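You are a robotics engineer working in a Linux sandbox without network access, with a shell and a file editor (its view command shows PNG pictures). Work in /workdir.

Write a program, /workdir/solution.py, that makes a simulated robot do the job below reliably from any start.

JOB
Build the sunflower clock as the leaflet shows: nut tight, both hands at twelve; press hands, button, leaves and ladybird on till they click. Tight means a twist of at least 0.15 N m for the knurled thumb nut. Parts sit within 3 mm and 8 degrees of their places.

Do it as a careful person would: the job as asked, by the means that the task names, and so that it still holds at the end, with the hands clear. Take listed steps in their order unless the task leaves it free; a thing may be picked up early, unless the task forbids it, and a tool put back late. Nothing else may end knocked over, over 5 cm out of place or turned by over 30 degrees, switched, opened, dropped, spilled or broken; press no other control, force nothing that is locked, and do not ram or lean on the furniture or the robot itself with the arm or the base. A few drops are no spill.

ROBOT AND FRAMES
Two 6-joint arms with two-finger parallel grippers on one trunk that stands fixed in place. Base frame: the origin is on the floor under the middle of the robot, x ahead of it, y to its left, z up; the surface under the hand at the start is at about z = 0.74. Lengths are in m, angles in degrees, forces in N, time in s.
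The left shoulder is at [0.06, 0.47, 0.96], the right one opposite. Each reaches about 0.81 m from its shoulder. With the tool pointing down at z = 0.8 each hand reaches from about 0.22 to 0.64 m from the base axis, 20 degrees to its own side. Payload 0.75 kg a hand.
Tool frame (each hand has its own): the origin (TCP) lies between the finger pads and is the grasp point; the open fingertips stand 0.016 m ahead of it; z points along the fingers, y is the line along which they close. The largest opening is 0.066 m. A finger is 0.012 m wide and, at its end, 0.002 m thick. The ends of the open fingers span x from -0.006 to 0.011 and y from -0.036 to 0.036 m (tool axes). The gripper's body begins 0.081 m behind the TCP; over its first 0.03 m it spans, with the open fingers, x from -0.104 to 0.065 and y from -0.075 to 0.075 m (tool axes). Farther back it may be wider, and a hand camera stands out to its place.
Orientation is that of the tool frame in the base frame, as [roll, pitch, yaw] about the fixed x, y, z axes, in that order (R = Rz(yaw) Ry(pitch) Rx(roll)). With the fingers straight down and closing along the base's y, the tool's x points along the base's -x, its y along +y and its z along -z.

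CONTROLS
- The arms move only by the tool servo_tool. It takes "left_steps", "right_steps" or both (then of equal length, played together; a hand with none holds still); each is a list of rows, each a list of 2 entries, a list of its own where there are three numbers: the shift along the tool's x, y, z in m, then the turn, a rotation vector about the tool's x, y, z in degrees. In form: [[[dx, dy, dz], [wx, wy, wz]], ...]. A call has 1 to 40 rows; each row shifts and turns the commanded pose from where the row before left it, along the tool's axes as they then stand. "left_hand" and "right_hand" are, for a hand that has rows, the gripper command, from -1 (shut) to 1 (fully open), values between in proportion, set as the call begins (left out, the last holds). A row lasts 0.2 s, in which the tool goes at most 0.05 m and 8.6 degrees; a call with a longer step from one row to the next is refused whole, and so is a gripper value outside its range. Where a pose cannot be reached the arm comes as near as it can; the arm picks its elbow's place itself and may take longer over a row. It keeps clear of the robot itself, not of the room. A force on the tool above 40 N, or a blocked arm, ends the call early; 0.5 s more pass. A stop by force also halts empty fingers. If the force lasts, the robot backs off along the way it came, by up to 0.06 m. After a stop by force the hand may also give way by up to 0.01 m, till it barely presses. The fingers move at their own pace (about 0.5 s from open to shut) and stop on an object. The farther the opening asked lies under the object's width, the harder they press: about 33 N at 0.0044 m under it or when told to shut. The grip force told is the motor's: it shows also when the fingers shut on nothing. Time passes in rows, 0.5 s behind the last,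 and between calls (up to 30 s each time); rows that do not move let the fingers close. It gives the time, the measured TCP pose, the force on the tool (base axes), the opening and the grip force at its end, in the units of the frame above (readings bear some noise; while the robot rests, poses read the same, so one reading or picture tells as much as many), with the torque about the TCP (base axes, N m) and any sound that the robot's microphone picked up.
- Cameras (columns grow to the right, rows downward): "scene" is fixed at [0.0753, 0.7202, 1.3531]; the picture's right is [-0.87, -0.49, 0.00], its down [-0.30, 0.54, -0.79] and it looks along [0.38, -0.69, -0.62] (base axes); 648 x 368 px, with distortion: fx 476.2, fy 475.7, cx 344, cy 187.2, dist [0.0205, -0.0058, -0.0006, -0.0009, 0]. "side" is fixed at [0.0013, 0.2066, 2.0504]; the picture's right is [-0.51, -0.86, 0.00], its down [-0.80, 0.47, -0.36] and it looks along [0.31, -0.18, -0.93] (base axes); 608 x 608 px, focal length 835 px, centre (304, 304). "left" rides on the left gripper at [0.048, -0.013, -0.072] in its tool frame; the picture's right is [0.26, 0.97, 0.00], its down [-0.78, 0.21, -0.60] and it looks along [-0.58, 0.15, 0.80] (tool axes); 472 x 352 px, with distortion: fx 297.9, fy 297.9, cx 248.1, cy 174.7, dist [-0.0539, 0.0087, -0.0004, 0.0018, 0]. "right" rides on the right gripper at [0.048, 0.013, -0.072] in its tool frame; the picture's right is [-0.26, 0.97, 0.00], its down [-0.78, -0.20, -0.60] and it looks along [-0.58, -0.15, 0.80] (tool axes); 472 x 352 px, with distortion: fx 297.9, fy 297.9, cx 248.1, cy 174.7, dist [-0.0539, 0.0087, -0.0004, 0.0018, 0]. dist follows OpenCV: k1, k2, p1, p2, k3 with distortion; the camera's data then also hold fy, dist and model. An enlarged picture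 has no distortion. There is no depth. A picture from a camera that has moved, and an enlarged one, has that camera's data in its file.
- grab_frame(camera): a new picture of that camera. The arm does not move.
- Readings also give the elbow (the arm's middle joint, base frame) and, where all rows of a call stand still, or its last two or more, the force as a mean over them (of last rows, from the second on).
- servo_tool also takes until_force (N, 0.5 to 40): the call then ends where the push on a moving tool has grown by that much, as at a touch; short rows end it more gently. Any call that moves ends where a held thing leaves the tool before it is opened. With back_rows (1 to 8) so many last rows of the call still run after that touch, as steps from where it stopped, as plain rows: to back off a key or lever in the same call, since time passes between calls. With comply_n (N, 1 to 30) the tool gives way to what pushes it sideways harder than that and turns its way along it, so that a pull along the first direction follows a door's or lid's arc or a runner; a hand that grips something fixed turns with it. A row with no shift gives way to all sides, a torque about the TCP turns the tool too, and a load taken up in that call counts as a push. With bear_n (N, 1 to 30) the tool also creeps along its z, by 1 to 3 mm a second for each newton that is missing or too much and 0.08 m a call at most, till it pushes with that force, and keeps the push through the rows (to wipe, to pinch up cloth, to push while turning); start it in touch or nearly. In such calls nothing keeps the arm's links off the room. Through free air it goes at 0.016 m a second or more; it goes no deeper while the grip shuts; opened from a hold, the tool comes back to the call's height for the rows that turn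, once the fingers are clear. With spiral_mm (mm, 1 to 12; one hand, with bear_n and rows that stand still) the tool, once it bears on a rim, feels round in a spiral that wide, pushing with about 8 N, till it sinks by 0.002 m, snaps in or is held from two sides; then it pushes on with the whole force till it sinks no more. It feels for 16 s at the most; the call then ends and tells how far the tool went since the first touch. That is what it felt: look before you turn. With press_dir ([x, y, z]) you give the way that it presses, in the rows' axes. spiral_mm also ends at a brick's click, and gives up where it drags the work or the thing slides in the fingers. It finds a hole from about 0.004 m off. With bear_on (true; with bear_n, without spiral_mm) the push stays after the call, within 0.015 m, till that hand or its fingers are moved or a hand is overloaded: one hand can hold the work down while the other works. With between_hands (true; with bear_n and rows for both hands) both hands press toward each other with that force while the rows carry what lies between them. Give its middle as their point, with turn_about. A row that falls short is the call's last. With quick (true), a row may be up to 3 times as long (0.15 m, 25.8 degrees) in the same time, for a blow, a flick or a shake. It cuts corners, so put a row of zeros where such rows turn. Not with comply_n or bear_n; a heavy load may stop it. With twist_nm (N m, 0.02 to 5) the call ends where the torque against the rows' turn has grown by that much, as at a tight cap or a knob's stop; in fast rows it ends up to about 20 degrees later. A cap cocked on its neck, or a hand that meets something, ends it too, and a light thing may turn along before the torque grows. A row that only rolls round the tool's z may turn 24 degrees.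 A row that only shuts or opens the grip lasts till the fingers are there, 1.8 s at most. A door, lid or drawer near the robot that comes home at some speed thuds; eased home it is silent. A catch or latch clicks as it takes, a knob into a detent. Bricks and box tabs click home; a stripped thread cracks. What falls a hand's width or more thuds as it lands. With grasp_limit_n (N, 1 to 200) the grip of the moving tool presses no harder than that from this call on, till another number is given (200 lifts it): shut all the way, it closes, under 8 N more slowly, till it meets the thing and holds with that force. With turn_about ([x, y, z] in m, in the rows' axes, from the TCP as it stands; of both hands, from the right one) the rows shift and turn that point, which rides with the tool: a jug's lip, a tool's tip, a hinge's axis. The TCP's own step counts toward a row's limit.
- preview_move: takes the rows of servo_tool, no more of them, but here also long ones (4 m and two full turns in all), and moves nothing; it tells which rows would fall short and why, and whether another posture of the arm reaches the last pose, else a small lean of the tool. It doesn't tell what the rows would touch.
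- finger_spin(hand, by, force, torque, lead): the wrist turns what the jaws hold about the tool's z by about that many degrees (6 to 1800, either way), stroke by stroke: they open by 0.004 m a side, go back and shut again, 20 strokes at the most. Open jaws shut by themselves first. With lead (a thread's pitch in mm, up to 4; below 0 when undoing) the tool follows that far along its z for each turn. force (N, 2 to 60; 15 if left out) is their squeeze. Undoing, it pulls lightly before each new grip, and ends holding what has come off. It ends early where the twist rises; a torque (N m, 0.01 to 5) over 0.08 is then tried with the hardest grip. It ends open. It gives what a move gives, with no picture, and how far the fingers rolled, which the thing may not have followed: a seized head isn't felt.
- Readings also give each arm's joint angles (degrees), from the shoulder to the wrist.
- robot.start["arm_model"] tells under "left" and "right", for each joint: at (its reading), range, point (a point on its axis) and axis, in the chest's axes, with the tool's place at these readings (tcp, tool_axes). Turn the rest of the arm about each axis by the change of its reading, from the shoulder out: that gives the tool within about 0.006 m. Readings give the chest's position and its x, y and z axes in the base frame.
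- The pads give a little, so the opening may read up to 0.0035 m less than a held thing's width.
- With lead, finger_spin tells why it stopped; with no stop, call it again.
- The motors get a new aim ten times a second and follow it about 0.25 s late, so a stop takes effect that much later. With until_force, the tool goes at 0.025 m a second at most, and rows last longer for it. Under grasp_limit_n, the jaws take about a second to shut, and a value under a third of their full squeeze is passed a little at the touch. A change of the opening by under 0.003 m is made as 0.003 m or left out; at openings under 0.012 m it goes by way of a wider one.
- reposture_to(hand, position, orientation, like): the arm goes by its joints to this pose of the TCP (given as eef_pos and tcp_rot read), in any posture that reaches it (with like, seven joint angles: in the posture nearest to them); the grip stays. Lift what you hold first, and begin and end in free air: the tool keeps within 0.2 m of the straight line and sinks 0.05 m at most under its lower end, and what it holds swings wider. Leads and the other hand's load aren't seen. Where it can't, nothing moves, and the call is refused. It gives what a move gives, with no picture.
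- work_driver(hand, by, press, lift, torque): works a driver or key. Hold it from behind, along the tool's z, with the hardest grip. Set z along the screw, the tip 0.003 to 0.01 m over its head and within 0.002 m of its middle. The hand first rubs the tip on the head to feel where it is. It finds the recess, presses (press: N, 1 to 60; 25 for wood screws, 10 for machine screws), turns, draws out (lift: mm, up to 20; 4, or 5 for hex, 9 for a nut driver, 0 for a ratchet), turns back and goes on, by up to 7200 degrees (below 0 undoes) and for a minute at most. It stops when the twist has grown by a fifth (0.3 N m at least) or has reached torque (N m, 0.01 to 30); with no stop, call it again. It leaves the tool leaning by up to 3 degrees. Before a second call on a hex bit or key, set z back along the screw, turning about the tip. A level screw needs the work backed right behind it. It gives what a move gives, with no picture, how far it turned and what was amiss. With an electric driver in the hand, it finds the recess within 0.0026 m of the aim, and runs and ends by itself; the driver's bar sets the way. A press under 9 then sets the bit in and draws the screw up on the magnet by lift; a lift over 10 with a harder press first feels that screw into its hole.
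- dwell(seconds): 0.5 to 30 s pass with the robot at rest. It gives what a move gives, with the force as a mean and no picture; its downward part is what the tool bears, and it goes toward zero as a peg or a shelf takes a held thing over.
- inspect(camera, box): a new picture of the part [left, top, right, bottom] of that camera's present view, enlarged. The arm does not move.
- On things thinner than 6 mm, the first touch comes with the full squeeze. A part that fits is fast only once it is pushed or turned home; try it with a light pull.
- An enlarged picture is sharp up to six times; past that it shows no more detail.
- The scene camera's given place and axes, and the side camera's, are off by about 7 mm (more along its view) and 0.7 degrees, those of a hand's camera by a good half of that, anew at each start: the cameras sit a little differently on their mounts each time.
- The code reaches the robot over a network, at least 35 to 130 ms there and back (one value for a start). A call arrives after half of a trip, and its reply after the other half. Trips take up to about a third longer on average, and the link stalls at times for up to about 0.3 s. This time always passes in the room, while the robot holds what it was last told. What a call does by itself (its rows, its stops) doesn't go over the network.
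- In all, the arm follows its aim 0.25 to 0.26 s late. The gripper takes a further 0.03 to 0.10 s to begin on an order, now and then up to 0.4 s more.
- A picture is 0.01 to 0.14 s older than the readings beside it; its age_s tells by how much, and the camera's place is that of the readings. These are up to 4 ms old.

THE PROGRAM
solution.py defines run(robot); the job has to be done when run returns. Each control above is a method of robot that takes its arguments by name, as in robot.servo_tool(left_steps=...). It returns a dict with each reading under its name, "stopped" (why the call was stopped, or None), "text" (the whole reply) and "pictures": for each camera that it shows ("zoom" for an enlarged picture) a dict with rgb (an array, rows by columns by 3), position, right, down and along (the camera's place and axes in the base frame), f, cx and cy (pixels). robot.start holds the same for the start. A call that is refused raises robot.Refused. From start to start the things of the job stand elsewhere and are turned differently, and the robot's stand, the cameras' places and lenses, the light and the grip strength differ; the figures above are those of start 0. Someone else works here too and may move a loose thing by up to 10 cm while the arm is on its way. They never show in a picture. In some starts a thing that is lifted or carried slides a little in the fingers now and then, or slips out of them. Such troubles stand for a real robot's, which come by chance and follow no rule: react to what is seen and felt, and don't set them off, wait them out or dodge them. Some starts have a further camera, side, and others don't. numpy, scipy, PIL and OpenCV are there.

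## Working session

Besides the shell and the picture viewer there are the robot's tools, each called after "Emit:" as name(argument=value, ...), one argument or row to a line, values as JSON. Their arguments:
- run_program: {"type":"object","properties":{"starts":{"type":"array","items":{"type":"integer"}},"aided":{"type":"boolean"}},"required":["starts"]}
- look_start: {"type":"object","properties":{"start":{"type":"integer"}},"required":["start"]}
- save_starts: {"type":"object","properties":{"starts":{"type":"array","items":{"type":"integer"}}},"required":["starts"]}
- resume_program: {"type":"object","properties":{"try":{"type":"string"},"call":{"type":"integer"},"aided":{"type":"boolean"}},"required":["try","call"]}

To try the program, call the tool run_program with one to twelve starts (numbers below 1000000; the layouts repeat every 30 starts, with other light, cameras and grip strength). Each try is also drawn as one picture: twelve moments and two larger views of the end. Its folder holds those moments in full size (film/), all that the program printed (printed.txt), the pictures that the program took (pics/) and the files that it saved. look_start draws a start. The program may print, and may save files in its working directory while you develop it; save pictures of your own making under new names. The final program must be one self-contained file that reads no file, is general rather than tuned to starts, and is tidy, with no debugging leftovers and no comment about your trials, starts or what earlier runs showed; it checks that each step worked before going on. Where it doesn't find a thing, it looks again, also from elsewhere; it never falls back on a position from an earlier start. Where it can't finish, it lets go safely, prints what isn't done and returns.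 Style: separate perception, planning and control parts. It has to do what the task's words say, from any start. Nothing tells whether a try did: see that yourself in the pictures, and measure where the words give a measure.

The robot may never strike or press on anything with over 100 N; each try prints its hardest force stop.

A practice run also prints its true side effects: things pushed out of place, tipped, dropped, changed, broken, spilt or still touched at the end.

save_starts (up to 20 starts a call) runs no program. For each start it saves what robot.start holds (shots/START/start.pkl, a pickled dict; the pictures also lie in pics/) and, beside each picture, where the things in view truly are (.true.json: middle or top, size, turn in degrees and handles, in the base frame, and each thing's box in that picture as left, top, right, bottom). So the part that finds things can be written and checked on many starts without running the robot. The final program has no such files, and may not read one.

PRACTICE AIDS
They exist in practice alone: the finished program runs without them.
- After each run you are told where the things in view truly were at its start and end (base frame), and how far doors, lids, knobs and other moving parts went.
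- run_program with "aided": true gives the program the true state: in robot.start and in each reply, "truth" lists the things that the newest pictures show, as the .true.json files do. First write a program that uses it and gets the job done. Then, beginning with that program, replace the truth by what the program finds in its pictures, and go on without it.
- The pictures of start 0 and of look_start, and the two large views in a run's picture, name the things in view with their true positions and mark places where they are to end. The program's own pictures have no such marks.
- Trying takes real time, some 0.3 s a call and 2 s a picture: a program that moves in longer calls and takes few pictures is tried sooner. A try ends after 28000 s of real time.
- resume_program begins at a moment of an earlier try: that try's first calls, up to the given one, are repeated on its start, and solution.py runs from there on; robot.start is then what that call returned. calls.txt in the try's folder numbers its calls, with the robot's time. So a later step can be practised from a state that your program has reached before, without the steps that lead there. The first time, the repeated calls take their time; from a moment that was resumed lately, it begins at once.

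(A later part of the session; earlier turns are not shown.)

```bash
cd /workdir; ls; wc -l src/* dev/*; cat src/00_head.py src/10_kit.py
```

```text
__pycache__
dev
pics
runs
shots
solution.py
src
start0
tmp
   248 src/00_head.py
   169 src/10_kit.py
   252 src/20_track.py
   126 src/22_colour.py
   164 src/25_scene.py
    75 src/30_kin.py
   253 src/35_plan.py
   145 src/40_arm.py
   196 src/50_job.py
     0 dev/F.json
     0 dev/P.json
    18 dev/a4.py
    35 dev/an.py
     5 dev/build.sh
    19 dev/cal1.py
    76 dev/cal2.py
    46 dev/calib.py
    13 dev/common.py
    18 dev/e1.py
    13 dev/e2.py
    33 dev/e3.py
    16 dev/e4.py
    26 dev/e5.py
   120 dev/hook.py
     7 dev/lay.py
     7 dev/lg.py
    12 dev/mont.py
    30 dev/nw.py
    10 dev/ov.py
    59 dev/params.py
    14 dev/plot.py
     3 dev/show.sh
   242 dev/track_old.py
    12 dev/x1.py
    12 dev/x2.py
    62 dev/xbase.py
  2536 total
"""Builds the sunflower clock with two arms.

The file has five parts: geometry, the kit's shapes, perception, planning and
control. Lengths are in metres and angles in radians unless a name says mm or
the value is passed through np.radians.
"""
import functools
import itertools
from dataclasses import dataclass, replace

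import cv2
import numpy as np
from scipy.spatial import ConvexHull
from scipy.spatial.transform import Rotation

MM = 1e-3
DEG = np.pi / 180
TABLE_Z = 0.74
UP = np.array([0.0, 0.0, 1.0])
HANGING = np.diag([1.0, -1.0, -1.0, 1.0])


# =============================================================================
# Geometry
# =============================================================================

def pose_of(position=(0, 0, 0), rotation=np.eye(3)):
    pose = np.eye(4)
    pose[:3, :3], pose[:3, 3] = rotation, position
    return pose


def turn(vector):
    return cv2.Rodrigues(np.asarray(vector, float))[0]


def turn_vector(rotation):
    return Rotation.from_matrix(rotation[:3, :3]).as_rotvec()


def nearest_rotation(matrix):
    left, _, right = np.linalg.svd(matrix)
    return left @ right


def flat_pose(x, y, z=0.0, yaw=0.0):
    return pose_of((x, y, z), turn(UP * yaw))


def inverse(pose):
    return pose_of(-pose[:3, :3].T @ pose[:3, 3], pose[:3, :3].T)


def apply(pose, points):
    return np.asarray(points) @ pose[:3, :3].T + pose[:3, 3]


def nudge(pose, step):
    """The pose shifted and turned along its own axes."""
    return pose @ pose_of(step[:3], turn(step[3:]))


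def step_between(first, second):
    """The inverse of nudge."""
    relative = inverse(first) @ second
    return np.r_[relative[:3, 3], turn_vector(relative)]


def shifted(pose, shift):
    return pose_of(pose[:3, 3] + shift, pose[:3, :3])


def yaw_of(pose):
    return np.arctan2(pose[1, 0] - pose[0, 1], pose[0, 0] + pose[1, 1])


def tilt_of(pose):
    return np.arccos(np.clip(pose[2, 2], -1, 1))


def wrap(angle, period=2 * np.pi):
    return (angle + period / 2) % period - period / 2


def heading(angle):
    return np.array([np.cos(angle), np.sin(angle), 0.0])


def bearing_of(vector):
    return np.arctan2(vector[1], vector[0])


def norm(vectors):
    return np.linalg.norm(vectors, axis=-1)


def unit(vectors):
    return vectors / np.maximum(norm(vectors), 1e-12)[..., None]


def circle(radius, sides=48, phase=0.0):
    angles = phase + np.arange(sides) * 2 * np.pi / sides
    return radius * np.c_[np.cos(angles), np.sin(angles)]


class Prism:
    """A flat shape of even thickness: an outline and holes, all counter-clockwise, in mm."""
    CELL = 0.1 * MM

    def __init__(self, outline, holes, bottom, top):
        self.loops = [np.asarray(outline, float) * MM] + [np.asarray(h, float)[::-1] * MM for h in holes]
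        self.bottom, self.top = bottom * MM, top * MM
        self.corner = self.loops[0].min(0) - MM
        self.raster = None

    def hull_points(self):
        return np.vstack([np.c_[self.loops[0], np.full(len(self.loops[0]), z)] for z in (self.bottom, self.top)])

    def edges(self, eye, spacing):
        """Points and tangents on the edges that show from the eye."""
        points, tangents = [], []
        for loop in self.loops:
            sides = np.roll(loop, -1, 0) - loop
            ends = np.cumsum(norm(sides))
            count = max(int(ends[-1] / spacing), 8)
            along = (np.arange(count) + 0.5) * ends[-1] / count
            side = np.searchsorted(ends, along)
            ways = unit(sides)
            flat = loop[side] + sides[side] - ways[side] * (ends[side] - along)[:, None]
            facing = ways[:, 1] * (eye[0] - loop[:, 0]) - ways[:, 0] * (eye[1] - loop[:, 1]) > 0
            for z, open_face in ((self.top, eye[2] > self.top), (self.bottom, eye[2] < self.bottom)):
                shown = facing[side] | open_face
                points.append(np.c_[flat, np.full(count, z)][shown])
                tangents.append(np.c_[ways[side], np.zeros(count)][shown])
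            before = np.roll(ways, 1, 0)
            convex = before[:, 0] * ways[:, 1] - before[:, 1] * ways[:, 0] > 0
            for corner in loop[convex & (facing != np.roll(facing, 1))]:
                slant = norm(eye[:2] - corner) / norm(eye - np.r_[corner, self.top])
                rungs = int((self.top - self.bottom) * slant / spacing)
                heights = self.bottom + (np.arange(rungs) + 0.5) / max(rungs, 1) * (self.top - self.bottom)
                points.append(np.c_[np.tile(corner, (rungs, 1)), heights])
                tangents.append(np.tile(UP, (rungs, 1)))
        return np.vstack(points), np.vstack(tangents)

    def contains(self, points):
        if self.raster is None:
            size = np.ceil((self.loops[0].max(0) + MM - self.corner) / self.CELL).astype(int)
            raster = np.zeros(size[::-1], np.uint8)
            cv2.fillPoly(raster, [np.int32((loop - self.corner) / self.CELL) for loop in self.loops], 1)
            self.raster = cv2.erode(raster, np.ones((3, 3), np.uint8)).astype(bool)
        cells = np.clip(((points[..., :2] - self.corner) / self.CELL).astype(int), 0,
                        np.array(self.raster.shape[::-1]) - 1)
        return self.raster[cells[..., 1], cells[..., 0]]

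    def hides(self, points, eye):
        return hides_within(self, points, eye, 14)


class Lathe:
    """An upright turned shape: (radius, height) pairs from the bottom up, in mm."""

    def __init__(self, profile, centre=(0, 0), creases=()):
        self.profile = np.asarray(profile, float) * MM
        self.centre = np.r_[centre, 0.0] * MM
        self.creases = creases
        self.bottom, self.top = self.profile[0, 1], self.profile[-1, 1]

    def hull_points(self):
        return np.vstack([np.c_[circle(r, 16), np.full(16, z)] for r, z in self.profile]) + self.centre

    def edges(self, eye, spacing):
        """Points and tangents on the outline, and on the marked creases, as seen from the eye."""
        eye = eye - self.centre
        bearing, away = np.arctan2(eye[1], eye[0]), np.hypot(*eye[:2])
        rise = np.diff(self.profile, axis=0)
        normals = np.vstack([[0, -1], unit(np.c_[rise[:, 1], -rise[:, 0]]), [0, 1]])
        points, tangents = [], []
        for index, (radius, z) in enumerate(self.profile):
            count = max(int(2 * np.pi * radius / spacing), 6)
            angles = bearing + (np.arange(count) + 0.5) * 2 * np.pi / count
            below, above = (n[0] * (away * np.cos(angles - bearing) - radius) + n[1] * (eye[2] - z) > 0
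                            for n in normals[index:index + 2])
            angles = angles[(below | above) if index in self.creases else (below != above)]
            points.append(np.c_[radius * np.cos(angles), radius * np.sin(angles), np.full(len(angles), z)])
            tangents.append(np.c_[-np.sin(angles), np.cos(angles), np.zeros(len(angles))])
        for (radius, z), (wider, higher), (out, up) in zip(self.profile, rise, normals[1:]):
            limb = (radius - up / max(out, 1e-9) * (eye[2] - z)) / max(away, 1e-9)
            if abs(limb) >= 1:
                continue
            for angle in (bearing - np.arccos(limb), bearing + np.arccos(limb)):
                start, way = radius * heading(angle) + z * UP, wider * heading(angle) + higher * UP
                count = int(norm(np.cross(way, unit(eye - start))) / spacing + 0.5)
                points.append(start + np.outer((np.arange(count) + 0.5) / max(count, 1), way))
                tangents.append(np.tile(unit(way), (count, 1)))
        return np.vstack(points) + self.centre, np.vstack(tangents)

    def contains(self, points):
        radius = np.interp(points[..., 2], self.profile[:, 1], self.profile[:, 0])
        return norm(points[..., :2] - self.centre[:2]) < radius - 0.08 * MM

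    def hides(self, points, eye):
        return hides_within(self, points, eye, 24)


def hides_within(solid, points, eye, probes):
    """Whether the lines from the points to the eye pass through an upright solid."""
    rays = eye - points
    climb = np.where(np.abs(rays[:, 2]) < 1e-9, 1e-9, rays[:, 2])
    enter, leave = np.sort(np.clip(np.c_[solid.bottom - points[:, 2], solid.top - points[:, 2]]
                                   / climb[:, None], 0, 1), axis=1).T
    shares = enter[:, None] + np.outer(leave - enter, np.linspace(0.02, 0.98, probes))
    return solid.contains(points[:, None] + shares[..., None] * rays[:, None]).any(1) & (leave - enter > 1e-5)


class Block:
    """A convex shape given by its corners in mm. Among the cut corners, where it goes on, it has no edges."""

    def __init__(self, corners, cut=()):
        self.corners = np.array([*corners, *cut], float) * MM
        hull = ConvexHull(self.corners)
        self.planes = hull.equations
        ridges = [(face, other, *np.delete(hull.simplices[face], k))
                  for face, others in enumerate(hull.neighbors) for k, other in enumerate(others) if face < other]
        self.ridges = [ridge for ridge in ridges if min(ridge[2:]) < len(corners)]

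    def hull_points(self):
        return self.corners

    def edges(self, eye, spacing):
        """Points and tangents on the outline as seen from the eye."""
        facing = self.planes @ np.r_[eye, 1] > 0
        points, tangents = [np.zeros((0, 3))], [np.zeros((0, 3))]
        for face, other, first, second in self.ridges:
            if facing[face] != facing[other]:
                start, way = self.corners[first], self.corners[second] - self.corners[first]
                count = int(norm(np.cross(way, unit(eye - start))) / spacing + 0.5)
                points.append(start + np.outer((np.arange(count) + 0.5) / max(count, 1), way))
                tangents.append(np.tile(unit(way), (count, 1)))
        return np.vstack(points), np.vstack(tangents)

    def distance(self, points):
        return (points @ self.planes[:, :3].T + self.planes[:, 3]).max(1)

    def hides(self, points, eye):
        outside = points @ self.planes[:, :3].T + self.planes[:, 3] + 0.03 * MM
        rate = (eye - points) @ self.planes[:, :3].T
        crossing = -outside / np.where(np.abs(rate) < 1e-12, 1e-12, rate)
        return (np.where(rate < 0, crossing, 0).max(1).clip(0) < np.where(rate >= 0, crossing, 1).min(1).clip(None, 1))


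# =============================================================================
# The kit and the gripper (sizes in mm)
# =============================================================================

def turned(points, degrees):
    return np.asarray(points, float) @ turn(UP * degrees * DEG)[:2, :2].T


def arc(radius, start, end, count):
    angles = np.linspace(start, end, count)
    return radius * np.c_[np.cos(angles), np.sin(angles)]


def mirrored(half):
    """A petal or leaf along x from its upper edge, which starts at the tip."""
    return [(u, -v) for u, v in half[:0:-1]] + half


def house(half_width, eaves, ridge, top, bottom):
    return [(-half_width, bottom), (half_width, bottom), (half_width, eaves),
            (ridge, top), (-ridge, top), (-half_width, eaves)]


def petal_ring(petal, phase):
    outline = np.vstack([turned(petal, phase + 30 * k) for k in range(12)])
    return [Prism(outline, [house(14.8, 5.3, 5.35, 15.8, -12.8)], 0, 10.55)]


def washer(radius, hole, thickness):
    return [Prism(circle(radius), [circle(hole, 24)], 0, thickness)]


def knurled_washer():
    teeth = circle(1, 48) * np.tile([13.4, 12.4], 24)[:, None]
    return [Prism(teeth, [circle(4.53, 24)], 0, 9.6)]


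def clock_hand(length, hole):
    neck = np.arcsin(4.5 / 8.92)
    arrow = [(4.5, length - 16.9), (7.5, length - 15), (0, length), (-7.5, length - 15), (-4.5, length - 16.9)]
    return [Prism([*arrow, *arc(8.92, np.pi / 2 + neck, 2.5 * np.pi - neck, 32)], [circle(hole, 24)], 0, 8.95)]


def leaf_pair():
    leaf = mirrored([(69.1, 0), (61.5, 5.8), (54, 10.1), (45, 13.9), (34, 15.9), (23, 14.1), (15.5, 10.5), (8.5, 4.6)])
    return washer(10.45, 3.66, 11.6) + [Prism(turned(leaf, angle), [], 0, 11.6) for angle in (10, 190)]


def stalk_shape():
    neck = np.arcsin(15 / 46.8)
    plate = [(-15, -160), (15, -160), *arc(46.8, neck - np.pi / 2, 1.5 * np.pi - neck, 64)]
    shaft = [[(3.85, 41.3), (3.85, 64)], [(2.67, 64), (2.67, 77.8)], [(1.93, 77.8), (1.93, 88.2)],
             [(1.3, 88.2), (1.3, 92.9), (0.8, 94.4)]]
    return ([Prism(plate, [], 0, 21.5), Prism(house(14, 5, 5.8, 14.07, -12), [], 21.5, 41.3)]
            + [Lathe(profile) for profile in shaft]
            + [Lathe([(2.93, 21.5), (2.93, 28.8), (1.44, 30.8)], (0, y)) for y in (-112, -144)])


@dataclass(frozen=True)
class Pinch:
    """Where the fingertips take a part: their middle, the bearing of the tool's x axis, and the part's width there."""
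    x: float
    y: float
    z: float
    bearing: float
    width: float
    cost: float = 0.0


@dataclass(eq=False)
class Kind:
    """A part of the kit. Its frame has its origin at the foot of its hole and, once built in, the stalk's axes."""
    name: str
    colours: tuple
    solids: list
    period: int             # the turn in degrees after which it looks the same; 0 if it is round
    pinches: list
    seat: tuple = ()        # where its origin ends on the stalk
    gates: tuple = ()       # on its way down: the height of each tip or shoulder, and how well it must be centred there
    clicks: bool = False
    lookalikes: tuple = ()  # other poses in which its outline is nearly the same

    def skin(self):
        """Points spread over its upper side."""
        hull = np.vstack([solid.hull_points() for solid in self.solids])
        spacing = max(2 * MM, np.ptp(hull[:, :2], axis=0).max() / 40)
        axes = [np.arange(low + spacing / 2, high, spacing) for low, high in zip(hull.min(0)[:2], hull.max(0)[:2])]
        heights = np.arange(0.5 * MM, 0.05, 0.5 * MM)
        grid = np.stack(np.meshgrid(*axes, heights), -1).reshape(-1, len(heights), 3)
        filled = np.any([s.contains(grid) & (heights > s.bottom) & (heights < s.top) for s in self.solids], axis=0)
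        return np.c_[grid[:, 0, :2], (filled * heights).max(1) + 0.7 * MM][filled.any(1)]

    def rim(self):
        """Its skin, and points all along its upper edges."""
        edges = [solid.edges(np.array([0.3, 0, 1.0]), 3 * MM)[0] for solid in self.solids]
        return np.vstack([self.skin[::2], *edges])

    def seat_pose(self):
        return pose_of(np.array(self.seat) * MM)


def rim_pinches(width):
    return [Pinch(0, 0, 1.5, bearing, width) for bearing in range(0, 360, 15)]


def hub_pinches(axis, width):
    return [Pinch(0, 0, 1.5, bearing, width) for bearing in (axis, axis + 180)]


def petal_pinches(phase, radius, width):
    """Across each pair of neighbouring petals, where their outer edges run parallel."""
    return [Pinch(*turned((radius, 0), bearing), 1.5, bearing, width) for bearing in range(phase, 360, 30)]


PETAL_TURNS = tuple(flat_pose(0, 0, 0, angle * DEG) for angle in range(30, 360, 30))

STALK = Kind('stalk', ('green',), stalk_shape(), 360,
             [Pinch(0, y, 5, bearing, 30, -y / 40) for y in (-72, -90) for bearing in (90, 270)]
             + [Pinch(0, -3, 25, bearing, 28, 3) for bearing in (90, 270)]
             + [Pinch(0, 1, 25, bearing, 26, 3) for bearing in (0, 180)])
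RING = Kind('large petal ring', ('orange',),
            petal_ring(mirrored([(81.9, 0), (72.8, 7.4), (60.7, 11.7), (49.3, 12.4), (38.4, 9.6)]), 15),
            360, petal_pinches(0, 66, 53), (0, 0, 22), ((94.4, 5), (43, 1.0)), lookalikes=PETAL_TURNS)
DIAL = Kind('numbered petal ring', ('yellow',),
            petal_ring(mirrored([(73.9, 0), (65.75, 7.5), (54.8, 11.65), (46, 12.3)])[:-1], 0),
            360, petal_pinches(15, 60.5, 50), (0, 0, 32.6), ((94.4, 5), (43, 1.0)), lookalikes=PETAL_TURNS)
DISC = Kind('seed disc', ('brown',), washer(27.9, 4.68, 11.6), 0, rim_pinches(56), (0, 0, 43.2),
            ((94.4, 2), (77.8, 1.5), (64, 0.8)))
NUT = Kind('thumb nut', ('ochre', 'white', 'yellow'), knurled_washer(), 0, rim_pinches(26), (0, 0, 54.8),
           ((94.4, 2), (77.8, 1.5), (64, 0.7)))
HOUR = Kind('hour hand', ('red',), clock_hand(40.9, 3.02), 360, hub_pinches(90, 18), (0, 0, 66),
            ((94.4, 1.2), (88.2, 0.9), (77.8, 0.5)),
            clicks=True, lookalikes=(flat_pose(0, 32 * MM, 0, np.pi),))
MINUTE = Kind('minute hand', ('blue',), clock_hand(63.9, 2.31), 360, hub_pinches(90, 18), (0, 0, 78),
              ((94.4, 0.9), (88.2, 0.5)),
              clicks=True, lookalikes=(flat_pose(0, 55 * MM, 0, np.pi),))
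BUTTON = Kind('button', ('ochre', 'yellow'), [Lathe([(7.47, 0), (7.47, 8.3), (5.7, 11.5), (2.8, 13.5), (0.2, 14)])],
              0, rim_pinches(15), (0, 0, 88), ((94.4, 0.5),), clicks=True)
LEAVES = Kind('leaves', ('green',), leaf_pair(), 180, hub_pinches(10, 21), (0, -112, 22), ((30.8, 0.9),), clicks=True)
LADYBIRD = Kind('ladybird', ('red',), [Lathe([(11.6, 0), (11.6, 9.3), (10.15, 13.4), (6.7, 16.5), (0.2, 17.6)])],
                0, rim_pinches(23), (0, -144, 22), ((30.8, 0.9),), clicks=True)
STEPS = (RING, DIAL, DISC, NUT, HOUR, MINUTE, BUTTON, LEAVES, LADYBIRD)
KIT = (STALK, *STEPS)

FULL_OPENING = 66 * MM
FINGERTIPS = np.array([4.0, 0.0, 15.0]) * MM


def box_corners(xs, ys, zs):
    return list(itertools.product(xs, ys, zs))


def finger_shape(side):
    """The blade of the finger on that side of the tool's y, with the inner face of its tip at y = 0."""
    return Block(box_corners((-0.8, 9.1), (-0.1 * side, 1.55 * side), (14,)),
                 box_corners((-14.2, 16.8), (3.5 * side, 17.9 * side), (-24,)))


def finger_root(side):
    return Block([], box_corners((-14.2, 16.8), (3.5 * side, 17.9 * side), (-24,))
                 + box_corners((-28, 27), (5 * side, 24 * side), (-62,)))


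PALM = Block([], box_corners((-104, 30), (-75, 75), (-81, -130)))
CAMERA_HOUSING = Block([], box_corners((34, 66), (-28, 28), (-68, -110)))
```

```bash
cd /workdir; cat src/20_track.py src/22_colour.py
```

```text
# =============================================================================
# Perception: fitting shapes to the edges in pictures
# =============================================================================

class Frame:
    """A pose relative to a parent frame."""

    def __init__(self, local, parent=None):
        self.local, self.parent = local, parent

    def world(self):
        return self.local if self.parent is None else self.parent.world() @ self.local

    def chain(self):
        return [self] + (self.parent.chain() if self.parent else [])

    def attach(self, parent):
        """Makes the frame ride on another one, or on none, from where it is."""
        self.local = self.world() if parent is None else inverse(parent.world()) @ self.world()
        self.parent = parent


class Body:
    """Solids that ride on a frame."""

    def __init__(self, solids, frame):
        self.solids, self.frame = solids, frame
        self.hull = np.vstack([solid.hull_points() for solid in solids])
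        self.middle = (self.hull.min(0) + self.hull.max(0)) / 2
        self.radius = norm(self.hull - self.middle).max()

    def world_hull(self):
        return apply(self.frame.world(), self.hull)

    def hides(self, points, eye):
        """Which of the world points the body hides from the eye."""
        to_body = inverse(self.frame.world())
        points, eye = apply(to_body, points), apply(to_body, eye)
        near = np.flatnonzero(norm(np.cross(unit(points - eye), self.middle - eye)) < self.radius)
        result = np.zeros(len(points), bool)
        if len(near):
            result[near] = np.any([solid.hides(points[near], eye) for solid in self.solids], axis=0)
        return result


def hidden(points, eye, bodies):
    return np.any([body.hides(points, eye) for body in bodies], axis=0)


class View:
    """An enlarged picture, which has no distortion, and the frame of the camera that took it."""

    def __init__(self, picture, frame):
        self.rgb = np.asarray(picture['rgb'])
        self.image = cv2.GaussianBlur(self.rgb.astype(np.float32), (0, 0), 0.7)
        self.focal = float(picture['f'])
        self.centre = np.array([picture['cx'], picture['cy']], float) - 0.5
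        self.size = np.array(self.rgb.shape[1::-1])
        self.frame = frame
        self.fields = {}

    def eye(self):
        return self.frame.world()[:3, 3]

    def project(self, points):
        local = apply(inverse(self.frame.world()), points)
        return self.centre + self.focal * local[..., :2] / np.maximum(local[..., 2:], 1e-3)

    def inside(self, pixels, margin=0):
        return ((pixels >= margin) & (pixels <= self.size - 1 - margin)).all(-1)

    def scale_at(self, point):
        """Pixels per metre."""
        return self.focal / max(norm(point - self.eye()), 0.03)

    def sample(self, pixels):
        pixels = np.ascontiguousarray(pixels, np.float32)
        return cv2.remap(self.image, pixels[..., 0], pixels[..., 1], cv2.INTER_LINEAR, borderMode=cv2.BORDER_REPLICATE)

    def edge_fields(self, shrink, border):
        """For eight directions, how clearly each pixel of the shrunk picture lies on an edge across that direction."""
        if (shrink, border) not in self.fields:
            image = cv2.resize(self.image, None, fx=1 / shrink, fy=1 / shrink, interpolation=cv2.INTER_AREA)
            image = cv2.GaussianBlur(image, (0, 0), 0.8)
            dx, dy = (cv2.Sobel(image, cv2.CV_32F, a, 1 - a, scale=1 / 8) for a in (1, 0))
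            xx, xy, yy = (dx * dx).sum(2), (dx * dy).sum(2), (dy * dy).sum(2)
            fields = []
            for angle in np.arange(8) * np.pi / 8:
                across = np.cos(angle) ** 2 * xx + np.sin(2 * angle) * xy + np.sin(angle) ** 2 * yy
                field = across / (xx + yy + 1) * np.sqrt(np.maximum(across, 0) / (xx + yy + 150))
                fields.append(np.pad(np.float32(field), border))
            self.fields[shrink, border] = fields
        return self.fields[shrink, border]

    def best_shift(self, pixels, normals, reach):
        """The shift, up to reach pixels, that lays the most of these points on edges."""
        shrink = max(1.0, round(reach / 20, 1))
        every = max(1, len(pixels) // 160)
        pixels, normals = (pixels[::every] + 0.5) / shrink - 0.5, normals[::every]
        span = int(np.ceil(reach / shrink))
        fields = self.edge_fields(shrink, span)
        bins = np.round(np.arctan2(normals[:, 1], normals[:, 0]) / np.pi * len(fields)).astype(int) % len(fields)
        cells = np.clip(np.round(pixels).astype(int), 0, np.array(fields[0].shape[::-1]) - 2 * span - 1)
        total = sum(fields[b][y:y + 2 * span + 1, x:x + 2 * span + 1] for b, (x, y) in zip(bins, cells)) / len(bins)
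        grid = np.arange(-span, span + 1) / span
        total = total * (1 - 0.1 * (grid[:, None] ** 2 + grid ** 2))
        y, x = np.unravel_index(total.argmax(), total.shape)
        return (np.array([x, y]) - span) * shrink


class Outline:
    """The edge points of one body that one view shows, and where the picture has them."""
    SPACING = 4.0
    MIN_CONTRAST = 3.5

    def __init__(self, view, body, hiders):
        self.view, self.body = view, body
        pose, eye = body.frame.world(), view.eye()
        self.scale = view.scale_at(apply(pose, body.middle))
        spacing = max(self.SPACING / self.scale, 0.3 * MM)
        edges = [solid.edges(apply(inverse(pose), eye), spacing) for solid in body.solids]
        points, tangents = (np.vstack(e) for e in zip(*edges))
        world = apply(pose, points)
        self.kept = np.flatnonzero(view.inside(view.project(world), 3))
        self.kept = self.kept[~hidden(world[self.kept], eye, hiders)]
        self.points, self.tangents = points[self.kept], tangents[self.kept]
        self.targets = self.normals = self.found = None

    def projected(self):
        pose = self.body.frame.world()
        pixels = self.view.project(apply(pose, self.points))
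        ways = unit(self.view.project(apply(pose, self.points + 1e-4 * self.tangents)) - pixels)
        return pixels, ways[:, ::-1] * [1, -1]

    def search(self, reach):
        """Looks along each normal, so many pixels far, for the nearest clear edge that runs the right way."""
        pixels, self.normals = self.projected()
        offsets = np.arange(-np.ceil(reach) - 2, np.ceil(reach) + 2.1, 0.5)
        lines = pixels[:, None] + offsets[None, :, None] * self.normals[:, None]
        sideways = 1.2 * (self.normals[:, ::-1] * [1, -1])[:, None]
        left, middle, right = (self.view.sample(lines + k * sideways) for k in (-1, 0, 1))
        profile = (left + middle + right) / 3
        across = norm(profile[:, 4:] - profile[:, :-4]) / 2
        lengthwise = norm(right - left)[:, 2:-2] / 2.4
        offsets = offsets[2:-2]
        before, peak, after = across[:, :-2], across[:, 1:-1], across[:, 2:]
        good = (peak >= before) & (peak > after) & (peak > self.MIN_CONTRAST) & (lengthwise[:, 1:-1] < 0.6 * peak + 1)
        merit = good * np.sqrt(np.minimum(peak, 30)) * np.exp(-(offsets[1:-1] / reach) ** 2)
        rows, best = np.arange(len(pixels)), merit.argmax(1)
        before, peak, after = before[rows, best], peak[rows, best], after[rows, best]
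        offset = offsets[1:-1][best] + 0.25 * (before - after) / np.minimum(before - 2 * peak + after, -1e-6)
        self.found = merit[rows, best] > 0
        self.targets = pixels + np.where(self.found, offset, 0)[:, None] * self.normals

    def residuals(self):
        pixels = self.view.project(apply(self.body.frame.world(), self.points))
        return ((self.targets - pixels) * self.normals).sum(1)

    def jacobians(self, free):
        """For each free frame, how far a step of it moves the points along their normals, in pixels."""
        camera = self.view.frame.world()
        world = apply(self.body.frame.world(), self.points)
        local = apply(inverse(camera), world)
        depth = local[:, 2:]
        pull = np.c_[self.normals, -(self.normals * local[:, :2]).sum(1, keepdims=True) / depth]
        pull = pull * self.view.focal / depth @ camera[:3, :3].T
        on_body, on_camera = self.body.frame.chain(), self.view.frame.chain()
        for frame in on_body + on_camera:
            sign = (frame in on_body) - (frame in on_camera)
            if sign and frame in free:
                pose = frame.world()
                yield frame, sign * np.c_[pull @ pose[:3, :3], np.cross(world - pose[:3, 3], pull) @ pose[:3, :3]]

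    def noise(self):
        """How far off, in pixels, a rightly matched point may lie."""
        return np.hypot(0.5, 0.05 * MM * self.scale)

    def matches(self):
        return self.found & (np.abs(self.residuals()) < 2 * self.noise())


class Fit:
    """Moves free frames until the edges of the tracked bodies lie on those in the views.

    Each free frame has a slack: how far off it may be, in mm and degrees along its own axes.
    """

    def __init__(self, views, tracked, hiders, slack):
        self.views, self.tracked, self.hiders = views, tracked, hiders
        self.priors = {frame: frame.local for frame in slack}
        self.slots = {frame: slice(6 * k, 6 * k + 6) for k, frame in enumerate(slack)}
        self.stiffness = np.concatenate([np.repeat([MM, DEG], 3) * slack[frame] for frame in slack]) ** -2.0
        self.outlines = []

    def visible(self, views, bodies):
        outlines = [Outline(view, body, self.hiders) for view in views for body in bodies]
        return [outline for outline in outlines if len(outline.points) >= 6]

    def catch(self, view, bodies, reach):
        """Brings bodies that keep together within a pixel or two of where the view shows them, from that far off."""
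        outlines = self.visible([view], bodies)
        if outlines:
            pixels, normals = (np.vstack(values) for values in zip(*(outline.projected() for outline in outlines)))
            shift = view.best_shift(pixels, normals, reach * outlines[0].scale)
            for outline in outlines:
                pixels, outline.normals = outline.projected()
                outline.targets, outline.found = pixels + shift, np.ones(len(pixels), bool)
            for _ in range(3):
                self.step(outlines, max(norm(shift) / 3, 2.0))
        return self

    def refine(self, reaches=(10, 6, 3, 2)):
        """Searches for the edges, so many pixels far in each round, and closes in on them."""
        for reach in reaches:
            self.outlines = self.visible(self.views, self.tracked)
            for outline in self.outlines:
                outline.search(max(reach, 3 * outline.noise()))
            for softness in (reach / 2, reach / 3, reach / 4):
                self.step(self.outlines, softness)
        return self

    def step(self, outlines, softness):
        """One robust Gauss-Newton step."""
        normal = np.diag(self.stiffness)
        gradient = -self.stiffness * np.concatenate([step_between(p, frame.local) for frame, p in self.priors.items()])
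        for outline in outlines:
            residuals = outline.residuals()
            spread = max(outline.noise(), softness)
            weights = outline.found / (1 + (residuals / (1.5 * spread)) ** 2) ** 2 / (2 * spread) ** 2
            rows = np.zeros((len(residuals), len(gradient)))
            for frame, block in outline.jacobians(self.slots):
                rows[:, self.slots[frame]] = block
            normal += rows.T @ (rows * weights[:, None])
            gradient += rows.T @ (weights * residuals)
        step = np.linalg.solve(normal, gradient)
        for frame, slot in self.slots.items():
            frame.local = nudge(frame.local, step[slot])

    def matches(self, body=None, view=None):
        return np.concatenate([np.zeros(0, bool)] + [outline.matches() for outline in self.outlines
                                                     if body in (None, outline.body) and view in (None, outline.view)])

    def agreement(self, body=None, view=None):
        """The share of the visible edge points that the pictures bear out; 0 where too few are visible."""
        matches = self.matches(body, view)
        return matches.sum() / max(len(matches), 20)

    def undo(self, frames=None):
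        for frame in frames or self.priors:
            frame.local = self.priors[frame]


# =============================================================================
# Perception: spotting parts by their colour
# =============================================================================

# Colours as multiples of the table's red, green and blue, which takes out the light and the camera's cast.
COLOURS = {
    'table': [(1, 1, 1), (0.6, 0.6, 0.6)],
    'dark': [(0.15, 0.15, 0.15)],
    'white': [(1.6, 1.75, 1.9)],
    'green': [(0.4, 0.88, 0.69)],
    'orange': [(1.48, 0.95, 0.47)],
    'yellow': [(1.47, 1.34, 0.45)],
    'brown': [(0.69, 0.55, 0.47), (0.45, 0.33, 0.3)],
    'ochre': [(1.14, 1.03, 0.66), (1.55, 1.55, 1.02)],
    'red': [(1.14, 0.4, 0.47)],
    'blue': [(0.34, 0.56, 1.38)],
    'slate': [(0.5, 0.7, 1.0)],
}
PLAIN = ('table', 'dark', 'white')

CELL = 1.5 * MM
MAP_CORNER, MAP_SHAPE = np.array([0.1, -0.5]), (760, 440)


def cells_of(points):
    """Rows and columns on the map of the table."""
    cells = np.clip(np.round((points[..., :2] - MAP_CORNER) / CELL).astype(int), 0, np.array(MAP_SHAPE[::-1]) - 1)
    return cells[..., 1], cells[..., 0]


def look_up(table_map, points):
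    return table_map[cells_of(points)]


def disc_mask(radius):
    return cv2.getStructuringElement(cv2.MORPH_ELLIPSE, (2 * round(radius / CELL) + 1,) * 2)


def colour_features(rgb):
    red, green, blue = np.moveaxis(np.log(np.asarray(rgb, np.float32) + 0.05), -1, 0)
    return np.stack([red - green, blue - green, 0.3 * green], -1)


def table_colour(view):
    """The commonest light colour that the view has where the kit lies."""
    points = [(x, y, TABLE_Z) for x in np.arange(0.28, 0.55, 0.01) for y in np.arange(-0.2, 0.35, 0.01)]
    pixels = view.project(np.array(points))
    colours = view.sample(pixels[view.inside(pixels)][None])[0]
    colours = colours[colours.min(1) > 50]
    features = colour_features(colours / 128)
    alike = norm(features[:, None] - features) < 0.06
    return np.median(colours[alike[alike.sum(1).argmax()]], axis=0)


class ColourView:
    """A view with a colour's name for each pixel."""

    def __init__(self, view, table):
        self.view = view
        names, samples = zip(*[(name, sample) for name in COLOURS for sample in COLOURS[name]])
        features = colour_features(view.image / table)
        self.names = np.array(names)
        self.labels = np.argmin([((features - f) ** 2).sum(-1) for f in colour_features(samples)], axis=0)

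    def mask(self, colours):
        return np.isin(self.names, colours)[self.labels].astype(np.uint8)

    def from_above(self, mask, height):
        """The mask on the map of the table, for things of that height."""
        to_camera = inverse(self.view.frame.world())
        plane = to_camera[:3] @ np.array([[CELL, 0, MAP_CORNER[0]], [0, CELL, MAP_CORNER[1]],
                                          [0, 0, TABLE_Z + height], [0, 0, 1]])
        lens = np.array([[self.view.focal, 0, self.view.centre[0]], [0, self.view.focal, self.view.centre[1]], [0, 0, 1]])
        top = cv2.warpPerspective(mask * np.float32(1), lens @ plane, MAP_SHAPE[::-1],
                                  flags=cv2.INTER_LINEAR | cv2.WARP_INVERSE_MAP)
        rows, columns = np.ogrid[:MAP_SHAPE[0], :MAP_SHAPE[1]]
        depth = plane[2, 0] * columns + plane[2, 1] * rows + plane[2, 2]
        return ((top > 0.5) & (depth > 0) & (depth < 0.65)).astype(np.uint8)

    def candidates(self, kind):
        """Poses on the table where the part's colour has about its shape, with their merit, the best first."""
        top = self.from_above(self.mask(kind.colours), 0.8 * kind.solids[0].top)
        stencils = stencils_of(kind)
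        reach = len(stencils[0][1]) // 2
        area = (stencils[0][1] > 0).sum()
        count, _, boxes, _ = cv2.connectedComponentsWithStats(cv2.dilate(top, disc_mask(CELL)))
        padded = np.pad(np.float32(top), 2 * reach)
        found = []
        for left, upper, width, height, size in boxes[1:]:
            if size > 0.45 * area:
                margin = reach // 3
                window = padded[upper + reach - margin:upper + height + 3 * reach + margin,
                                left + reach - margin:left + width + 3 * reach + margin]
                peaks = [(*cv2.minMaxLoc(cv2.matchTemplate(window, stencil, cv2.TM_CCORR))[1::2], yaw)
                         for yaw, stencil in stencils]
                merit, cell, yaw = max(peaks)
                place = MAP_CORNER + (np.add(cell, (left, upper)) - margin) * CELL
                found.append((merit, flat_pose(*place, TABLE_Z, yaw)))
        paper = cv2.blur(np.float32(self.from_above(self.mask(['white']), 0)), (35, 35))
        found = [item for item in found if item[0] > 0.35 and look_up(paper, item[1][:3, 3]) < 0.35]
        return sorted(found, key=lambda item: -item[0])

    def share(self, body, colours, hiders):
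        """How much of the body's visible top has one of the colours."""
        points = apply(body.frame.world(), body.kind.skin)
        pixels = self.view.project(points)
        shown = self.view.inside(pixels) & ~hidden(points, self.view.eye(), hiders)
        columns, rows = np.round(pixels[shown]).astype(int).T
        return self.mask(colours)[rows, columns].sum() / max(shown.sum(), 1)


@functools.lru_cache(maxsize=None)
def stencils_of(kind):
    """For some turns of the part, weights that count for its footprint and against what lies round it."""
    reach = int((norm(kind.skin[:, :2]).max() + 10 * MM) / CELL)
    grid = np.dstack([*np.meshgrid(*[np.arange(-reach, reach + 1) * CELL] * 2), np.full((2 * reach + 1,) * 2, MM)])
    period = 30 if len(kind.lookalikes) > 1 else kind.period
    stencils = []
    for yaw in np.arange(0, max(period, 1), min(10, max(period, 1) / 6 if period else 10)) * DEG:
        points = apply(flat_pose(0, 0, 0, -yaw), grid)
        inside = np.any([solid.contains(points) for solid in kind.solids], axis=0).astype(np.uint8)
        around = cv2.dilate(inside, disc_mask(8 * MM)) - cv2.dilate(inside, disc_mask(2 * MM))
        stencils.append((yaw, np.float32(inside / inside.sum() - around / around.sum())))
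    return stencils
```

```bash
cd /workdir; cat src/25_scene.py
```

```text
# =============================================================================
# Perception: what is where
# =============================================================================

class Part(Body):
    """A part of the kit. Its frame rides on nothing while it lies loose, else on a hand or on the stalk."""

    def __init__(self, kind, pose):
        super().__init__(kind.solids, Frame(pose))
        self.kind = kind
        self.certainty = 0.0

    @property
    def pose(self):
        return self.frame.world()

    def surroundings(self, margin):
        hull = self.world_hull()
        return np.vstack([hull + margin * way for way in np.vstack([np.eye(3), -np.eye(3)])[[0, 1, 3, 4]]])


FIXED = 1e-3


def lying(shift, turn_by):
    """The slack of a thing that lies flat."""
    return [shift, shift, FIXED, FIXED, FIXED, turn_by]


def loose(shift, turn_by):
    return [shift] * 3 + [turn_by] * 3


class Scene:
    """The parts and the other things on the table, as the hands' cameras show them."""

    def __init__(self, arms):
        self.arms = arms
        self.parts = {}
        self.table_colours = {}
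        self.strangers = np.zeros((0, 2))

    def hiders(self):
        return [*self.parts.values(), *(body for arm in self.arms for body in (arm.palm, *arm.fingers.values()))]

    def riding(self, frame):
        return [part for part in self.parts.values() if part.frame.parent is frame]

    def colour_view(self, arm, view):
        if arm not in self.table_colours:
            self.table_colours[arm] = table_colour(view)
        return ColourView(view, self.table_colours[arm])

    def calibrate(self, arm, slack=4.0):
        """Finds how the camera sits on the hand from where it sees the fingers; returns how well they fit."""
        fingers = list(arm.fingers.values())
        view = arm.picture()
        fit = Fit([view], fingers, self.hiders(), {arm.camera: loose(slack, 0.1 * slack)})
        if slack > 1:
            fit.catch(view, fingers[:1], 0.012).refine((20, 12, 8))
        if fit.refine((5, 3, 2)).agreement() < 0.75:
            fit.undo()
            return False
        return True

    def spot(self, arm, kinds):
        """Looks for these parts in what the hand's camera shows now, and keeps the likeliest of each."""
        colours = self.colour_view(arm, arm.picture())
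        for kind in kinds:
            for merit, pose in colours.candidates(kind)[:3]:
                known = self.parts.pop(kind, None)
                same = known and norm(known.pose[:2, 3] - pose[:2, 3]) < 0.025
                taken = any(norm(apply(p.pose, p.kind.skin)[:, :2] - pose[:2, 3]).min() < 6 * MM
                            for p in self.parts.values() if p.certainty > 0.75 and p.kind is not STALK)
                part = None if taken or (same and known.certainty > 0.8) else self.examine(arm, kind, pose)
                best = max(filter(None, (known, part)), key=lambda p: p.certainty, default=None)
                if best:
                    self.parts[kind] = best
        colours.view.frame = Frame(arm.camera.world())
        return colours

    def examine(self, arm, kind, pose):
        """The part, if an enlarged picture bears it out near that pose."""
        part = Part(kind, pose)
        view = arm.picture(part.surroundings(0.015))
        hiders, tool = self.hiders() + [part], arm.pose
        slack = {part.frame: lying(10, 10), arm.tool: [1, 1, 2, 2, 2, FIXED] if part.radius > 0.05 else loose(0.3, 0.2)}
        Fit([view], [part], hiders, slack).catch(view, [part], 0.012).refine((14, 10, 6, 4))
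        trials, found = [], part.pose
        for other in (np.eye(4), *kind.lookalikes):
            part.frame.local = found @ other
            fit = Fit([view], [part], hiders, {part.frame: lying(3, 3)}).refine((6, 3))
            trials.append((fit.agreement(), part.pose))
        part.frame.local = max(trials, key=lambda trial: trial[0])[1]
        fit = Fit([view], [part], hiders, slack).refine((4, 2))
        shown = len(fit.matches()) / max(len(Outline(view, part, [part]).points), 1)
        colour = self.colour_view(arm, view).share(part, kind.colours, hiders)
        part.certainty = fit.agreement() * min(1, 0.3 + shown) * min(1, 0.4 + colour)
        if part.certainty < 0.55:
            arm.tool.local = tool
            return None
        return part

    def map_strangers(self, views):
        """Notes where coloured things stand that are no part of the kit."""
        vivid, bare = np.zeros(MAP_SHAPE, bool), np.zeros(MAP_SHAPE, bool)
        for colours in views:
            mask = 1 - colours.mask(PLAIN)
            _, blobs = cv2.connectedComponents(mask)
            pixels = colours.view.project(np.vstack([apply(p.pose, p.kind.skin) for p in self.parts.values()]))
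            columns, rows = np.round(pixels[colours.view.inside(pixels)]).astype(int).T
            mask[np.isin(blobs, blobs[rows, columns])] = 0
            vivid |= cv2.morphologyEx(colours.from_above(mask, 0), cv2.MORPH_OPEN, disc_mask(5 * MM)) > 0
            bare |= cv2.erode(colours.from_above(colours.mask(['table']), 0), disc_mask(8 * MM)) > 0
        self.strangers = MAP_CORNER + np.argwhere((vivid & ~bare)[::3, ::3])[:, ::-1] * 3 * CELL

    def sight(self, arm, part, doubt):
        """Measures a part on the table, which may be that far off, and the hand's pose with it."""
        view = arm.picture(part.surroundings(doubt + 5 * MM))
        fit = Fit([view], [part], self.hiders(), {part.frame: lying(doubt / MM, 3), arm.tool: [1, 1, 2, 1, 1, 0.3]})
        if doubt > 3 * MM:
            fit.catch(view, [part], doubt)
        return self.keep(fit.refine((12, 8, 4, 2)), part)

    def sight_held(self, arm, part, doubt):
        """Measures how a part sits in the hand."""
        view = arm.picture(part.surroundings(doubt + 3 * MM))
        fit = Fit([view], [part], self.hiders(), {part.frame: loose(doubt / MM, 1.5 * doubt / MM)})
        return self.keep(fit.catch(view, [part], doubt).refine((14, 10, 6, 4, 2)), part)

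    def clock(self):
        """The stalk and what is on it."""
        return [self.parts[STALK], *self.riding(self.parts[STALK].frame)]

    def sight_clock(self, arm, doubt):
        """Measures where a hand that has come from afar is, from the whole clock."""
        clock = self.clock()
        view = arm.picture(np.vstack([part.surroundings(doubt) for part in clock]))
        fit = Fit([view], clock, self.hiders(), {arm.tool: loose(doubt / MM / 3, 1), clock[0].frame: lying(1, 1)})
        return self.keep(fit.catch(view, clock, doubt).refine((12, 8, 4, 2)), None)

    def watch(self, builder, observer, part, slack):
        """Measures a part against the clock, from the hand that handles it and from the side."""
        clock = self.clock()
        clock[0].frame.local = flat_pose(*clock[0].pose[:2, 3], TABLE_Z, yaw_of(clock[0].pose))
        post = clock[0].pose @ part.kind.seat_pose()
        around = apply(post, np.c_[circle(0.032, 8), np.zeros(8)])
        near = [point + offset for point in (post[:3, 3], part.pose[:3, 3]) for offset in (-0.015 * UP, 0.02 * UP)]
        views = [builder.picture(np.vstack([around, around - 0.02 * UP, part.surroundings(3 * MM)])),
                 observer.picture(np.vstack([around, near]))]
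        slacks = {built.frame: loose(0.1, 0.1) for built in clock[1:]}
        slacks.update({clock[0].frame: [1, 1, FIXED, 0.2, 0.2, 0.5], part.frame: slack,
                       builder.tool: loose(1, 0.5), observer.tool: loose(0.2, 0.05)})
        fit = Fit(views, [part, *(built for built in clock if built is not part)], self.hiders(), slacks)
        return self.keep(fit.refine((12, 7, 4, 2)), None)

    @staticmethod
    def keep(fit, part):
        if fit.agreement(part) < 0.5:
            fit.undo()
            return False
        return True
```

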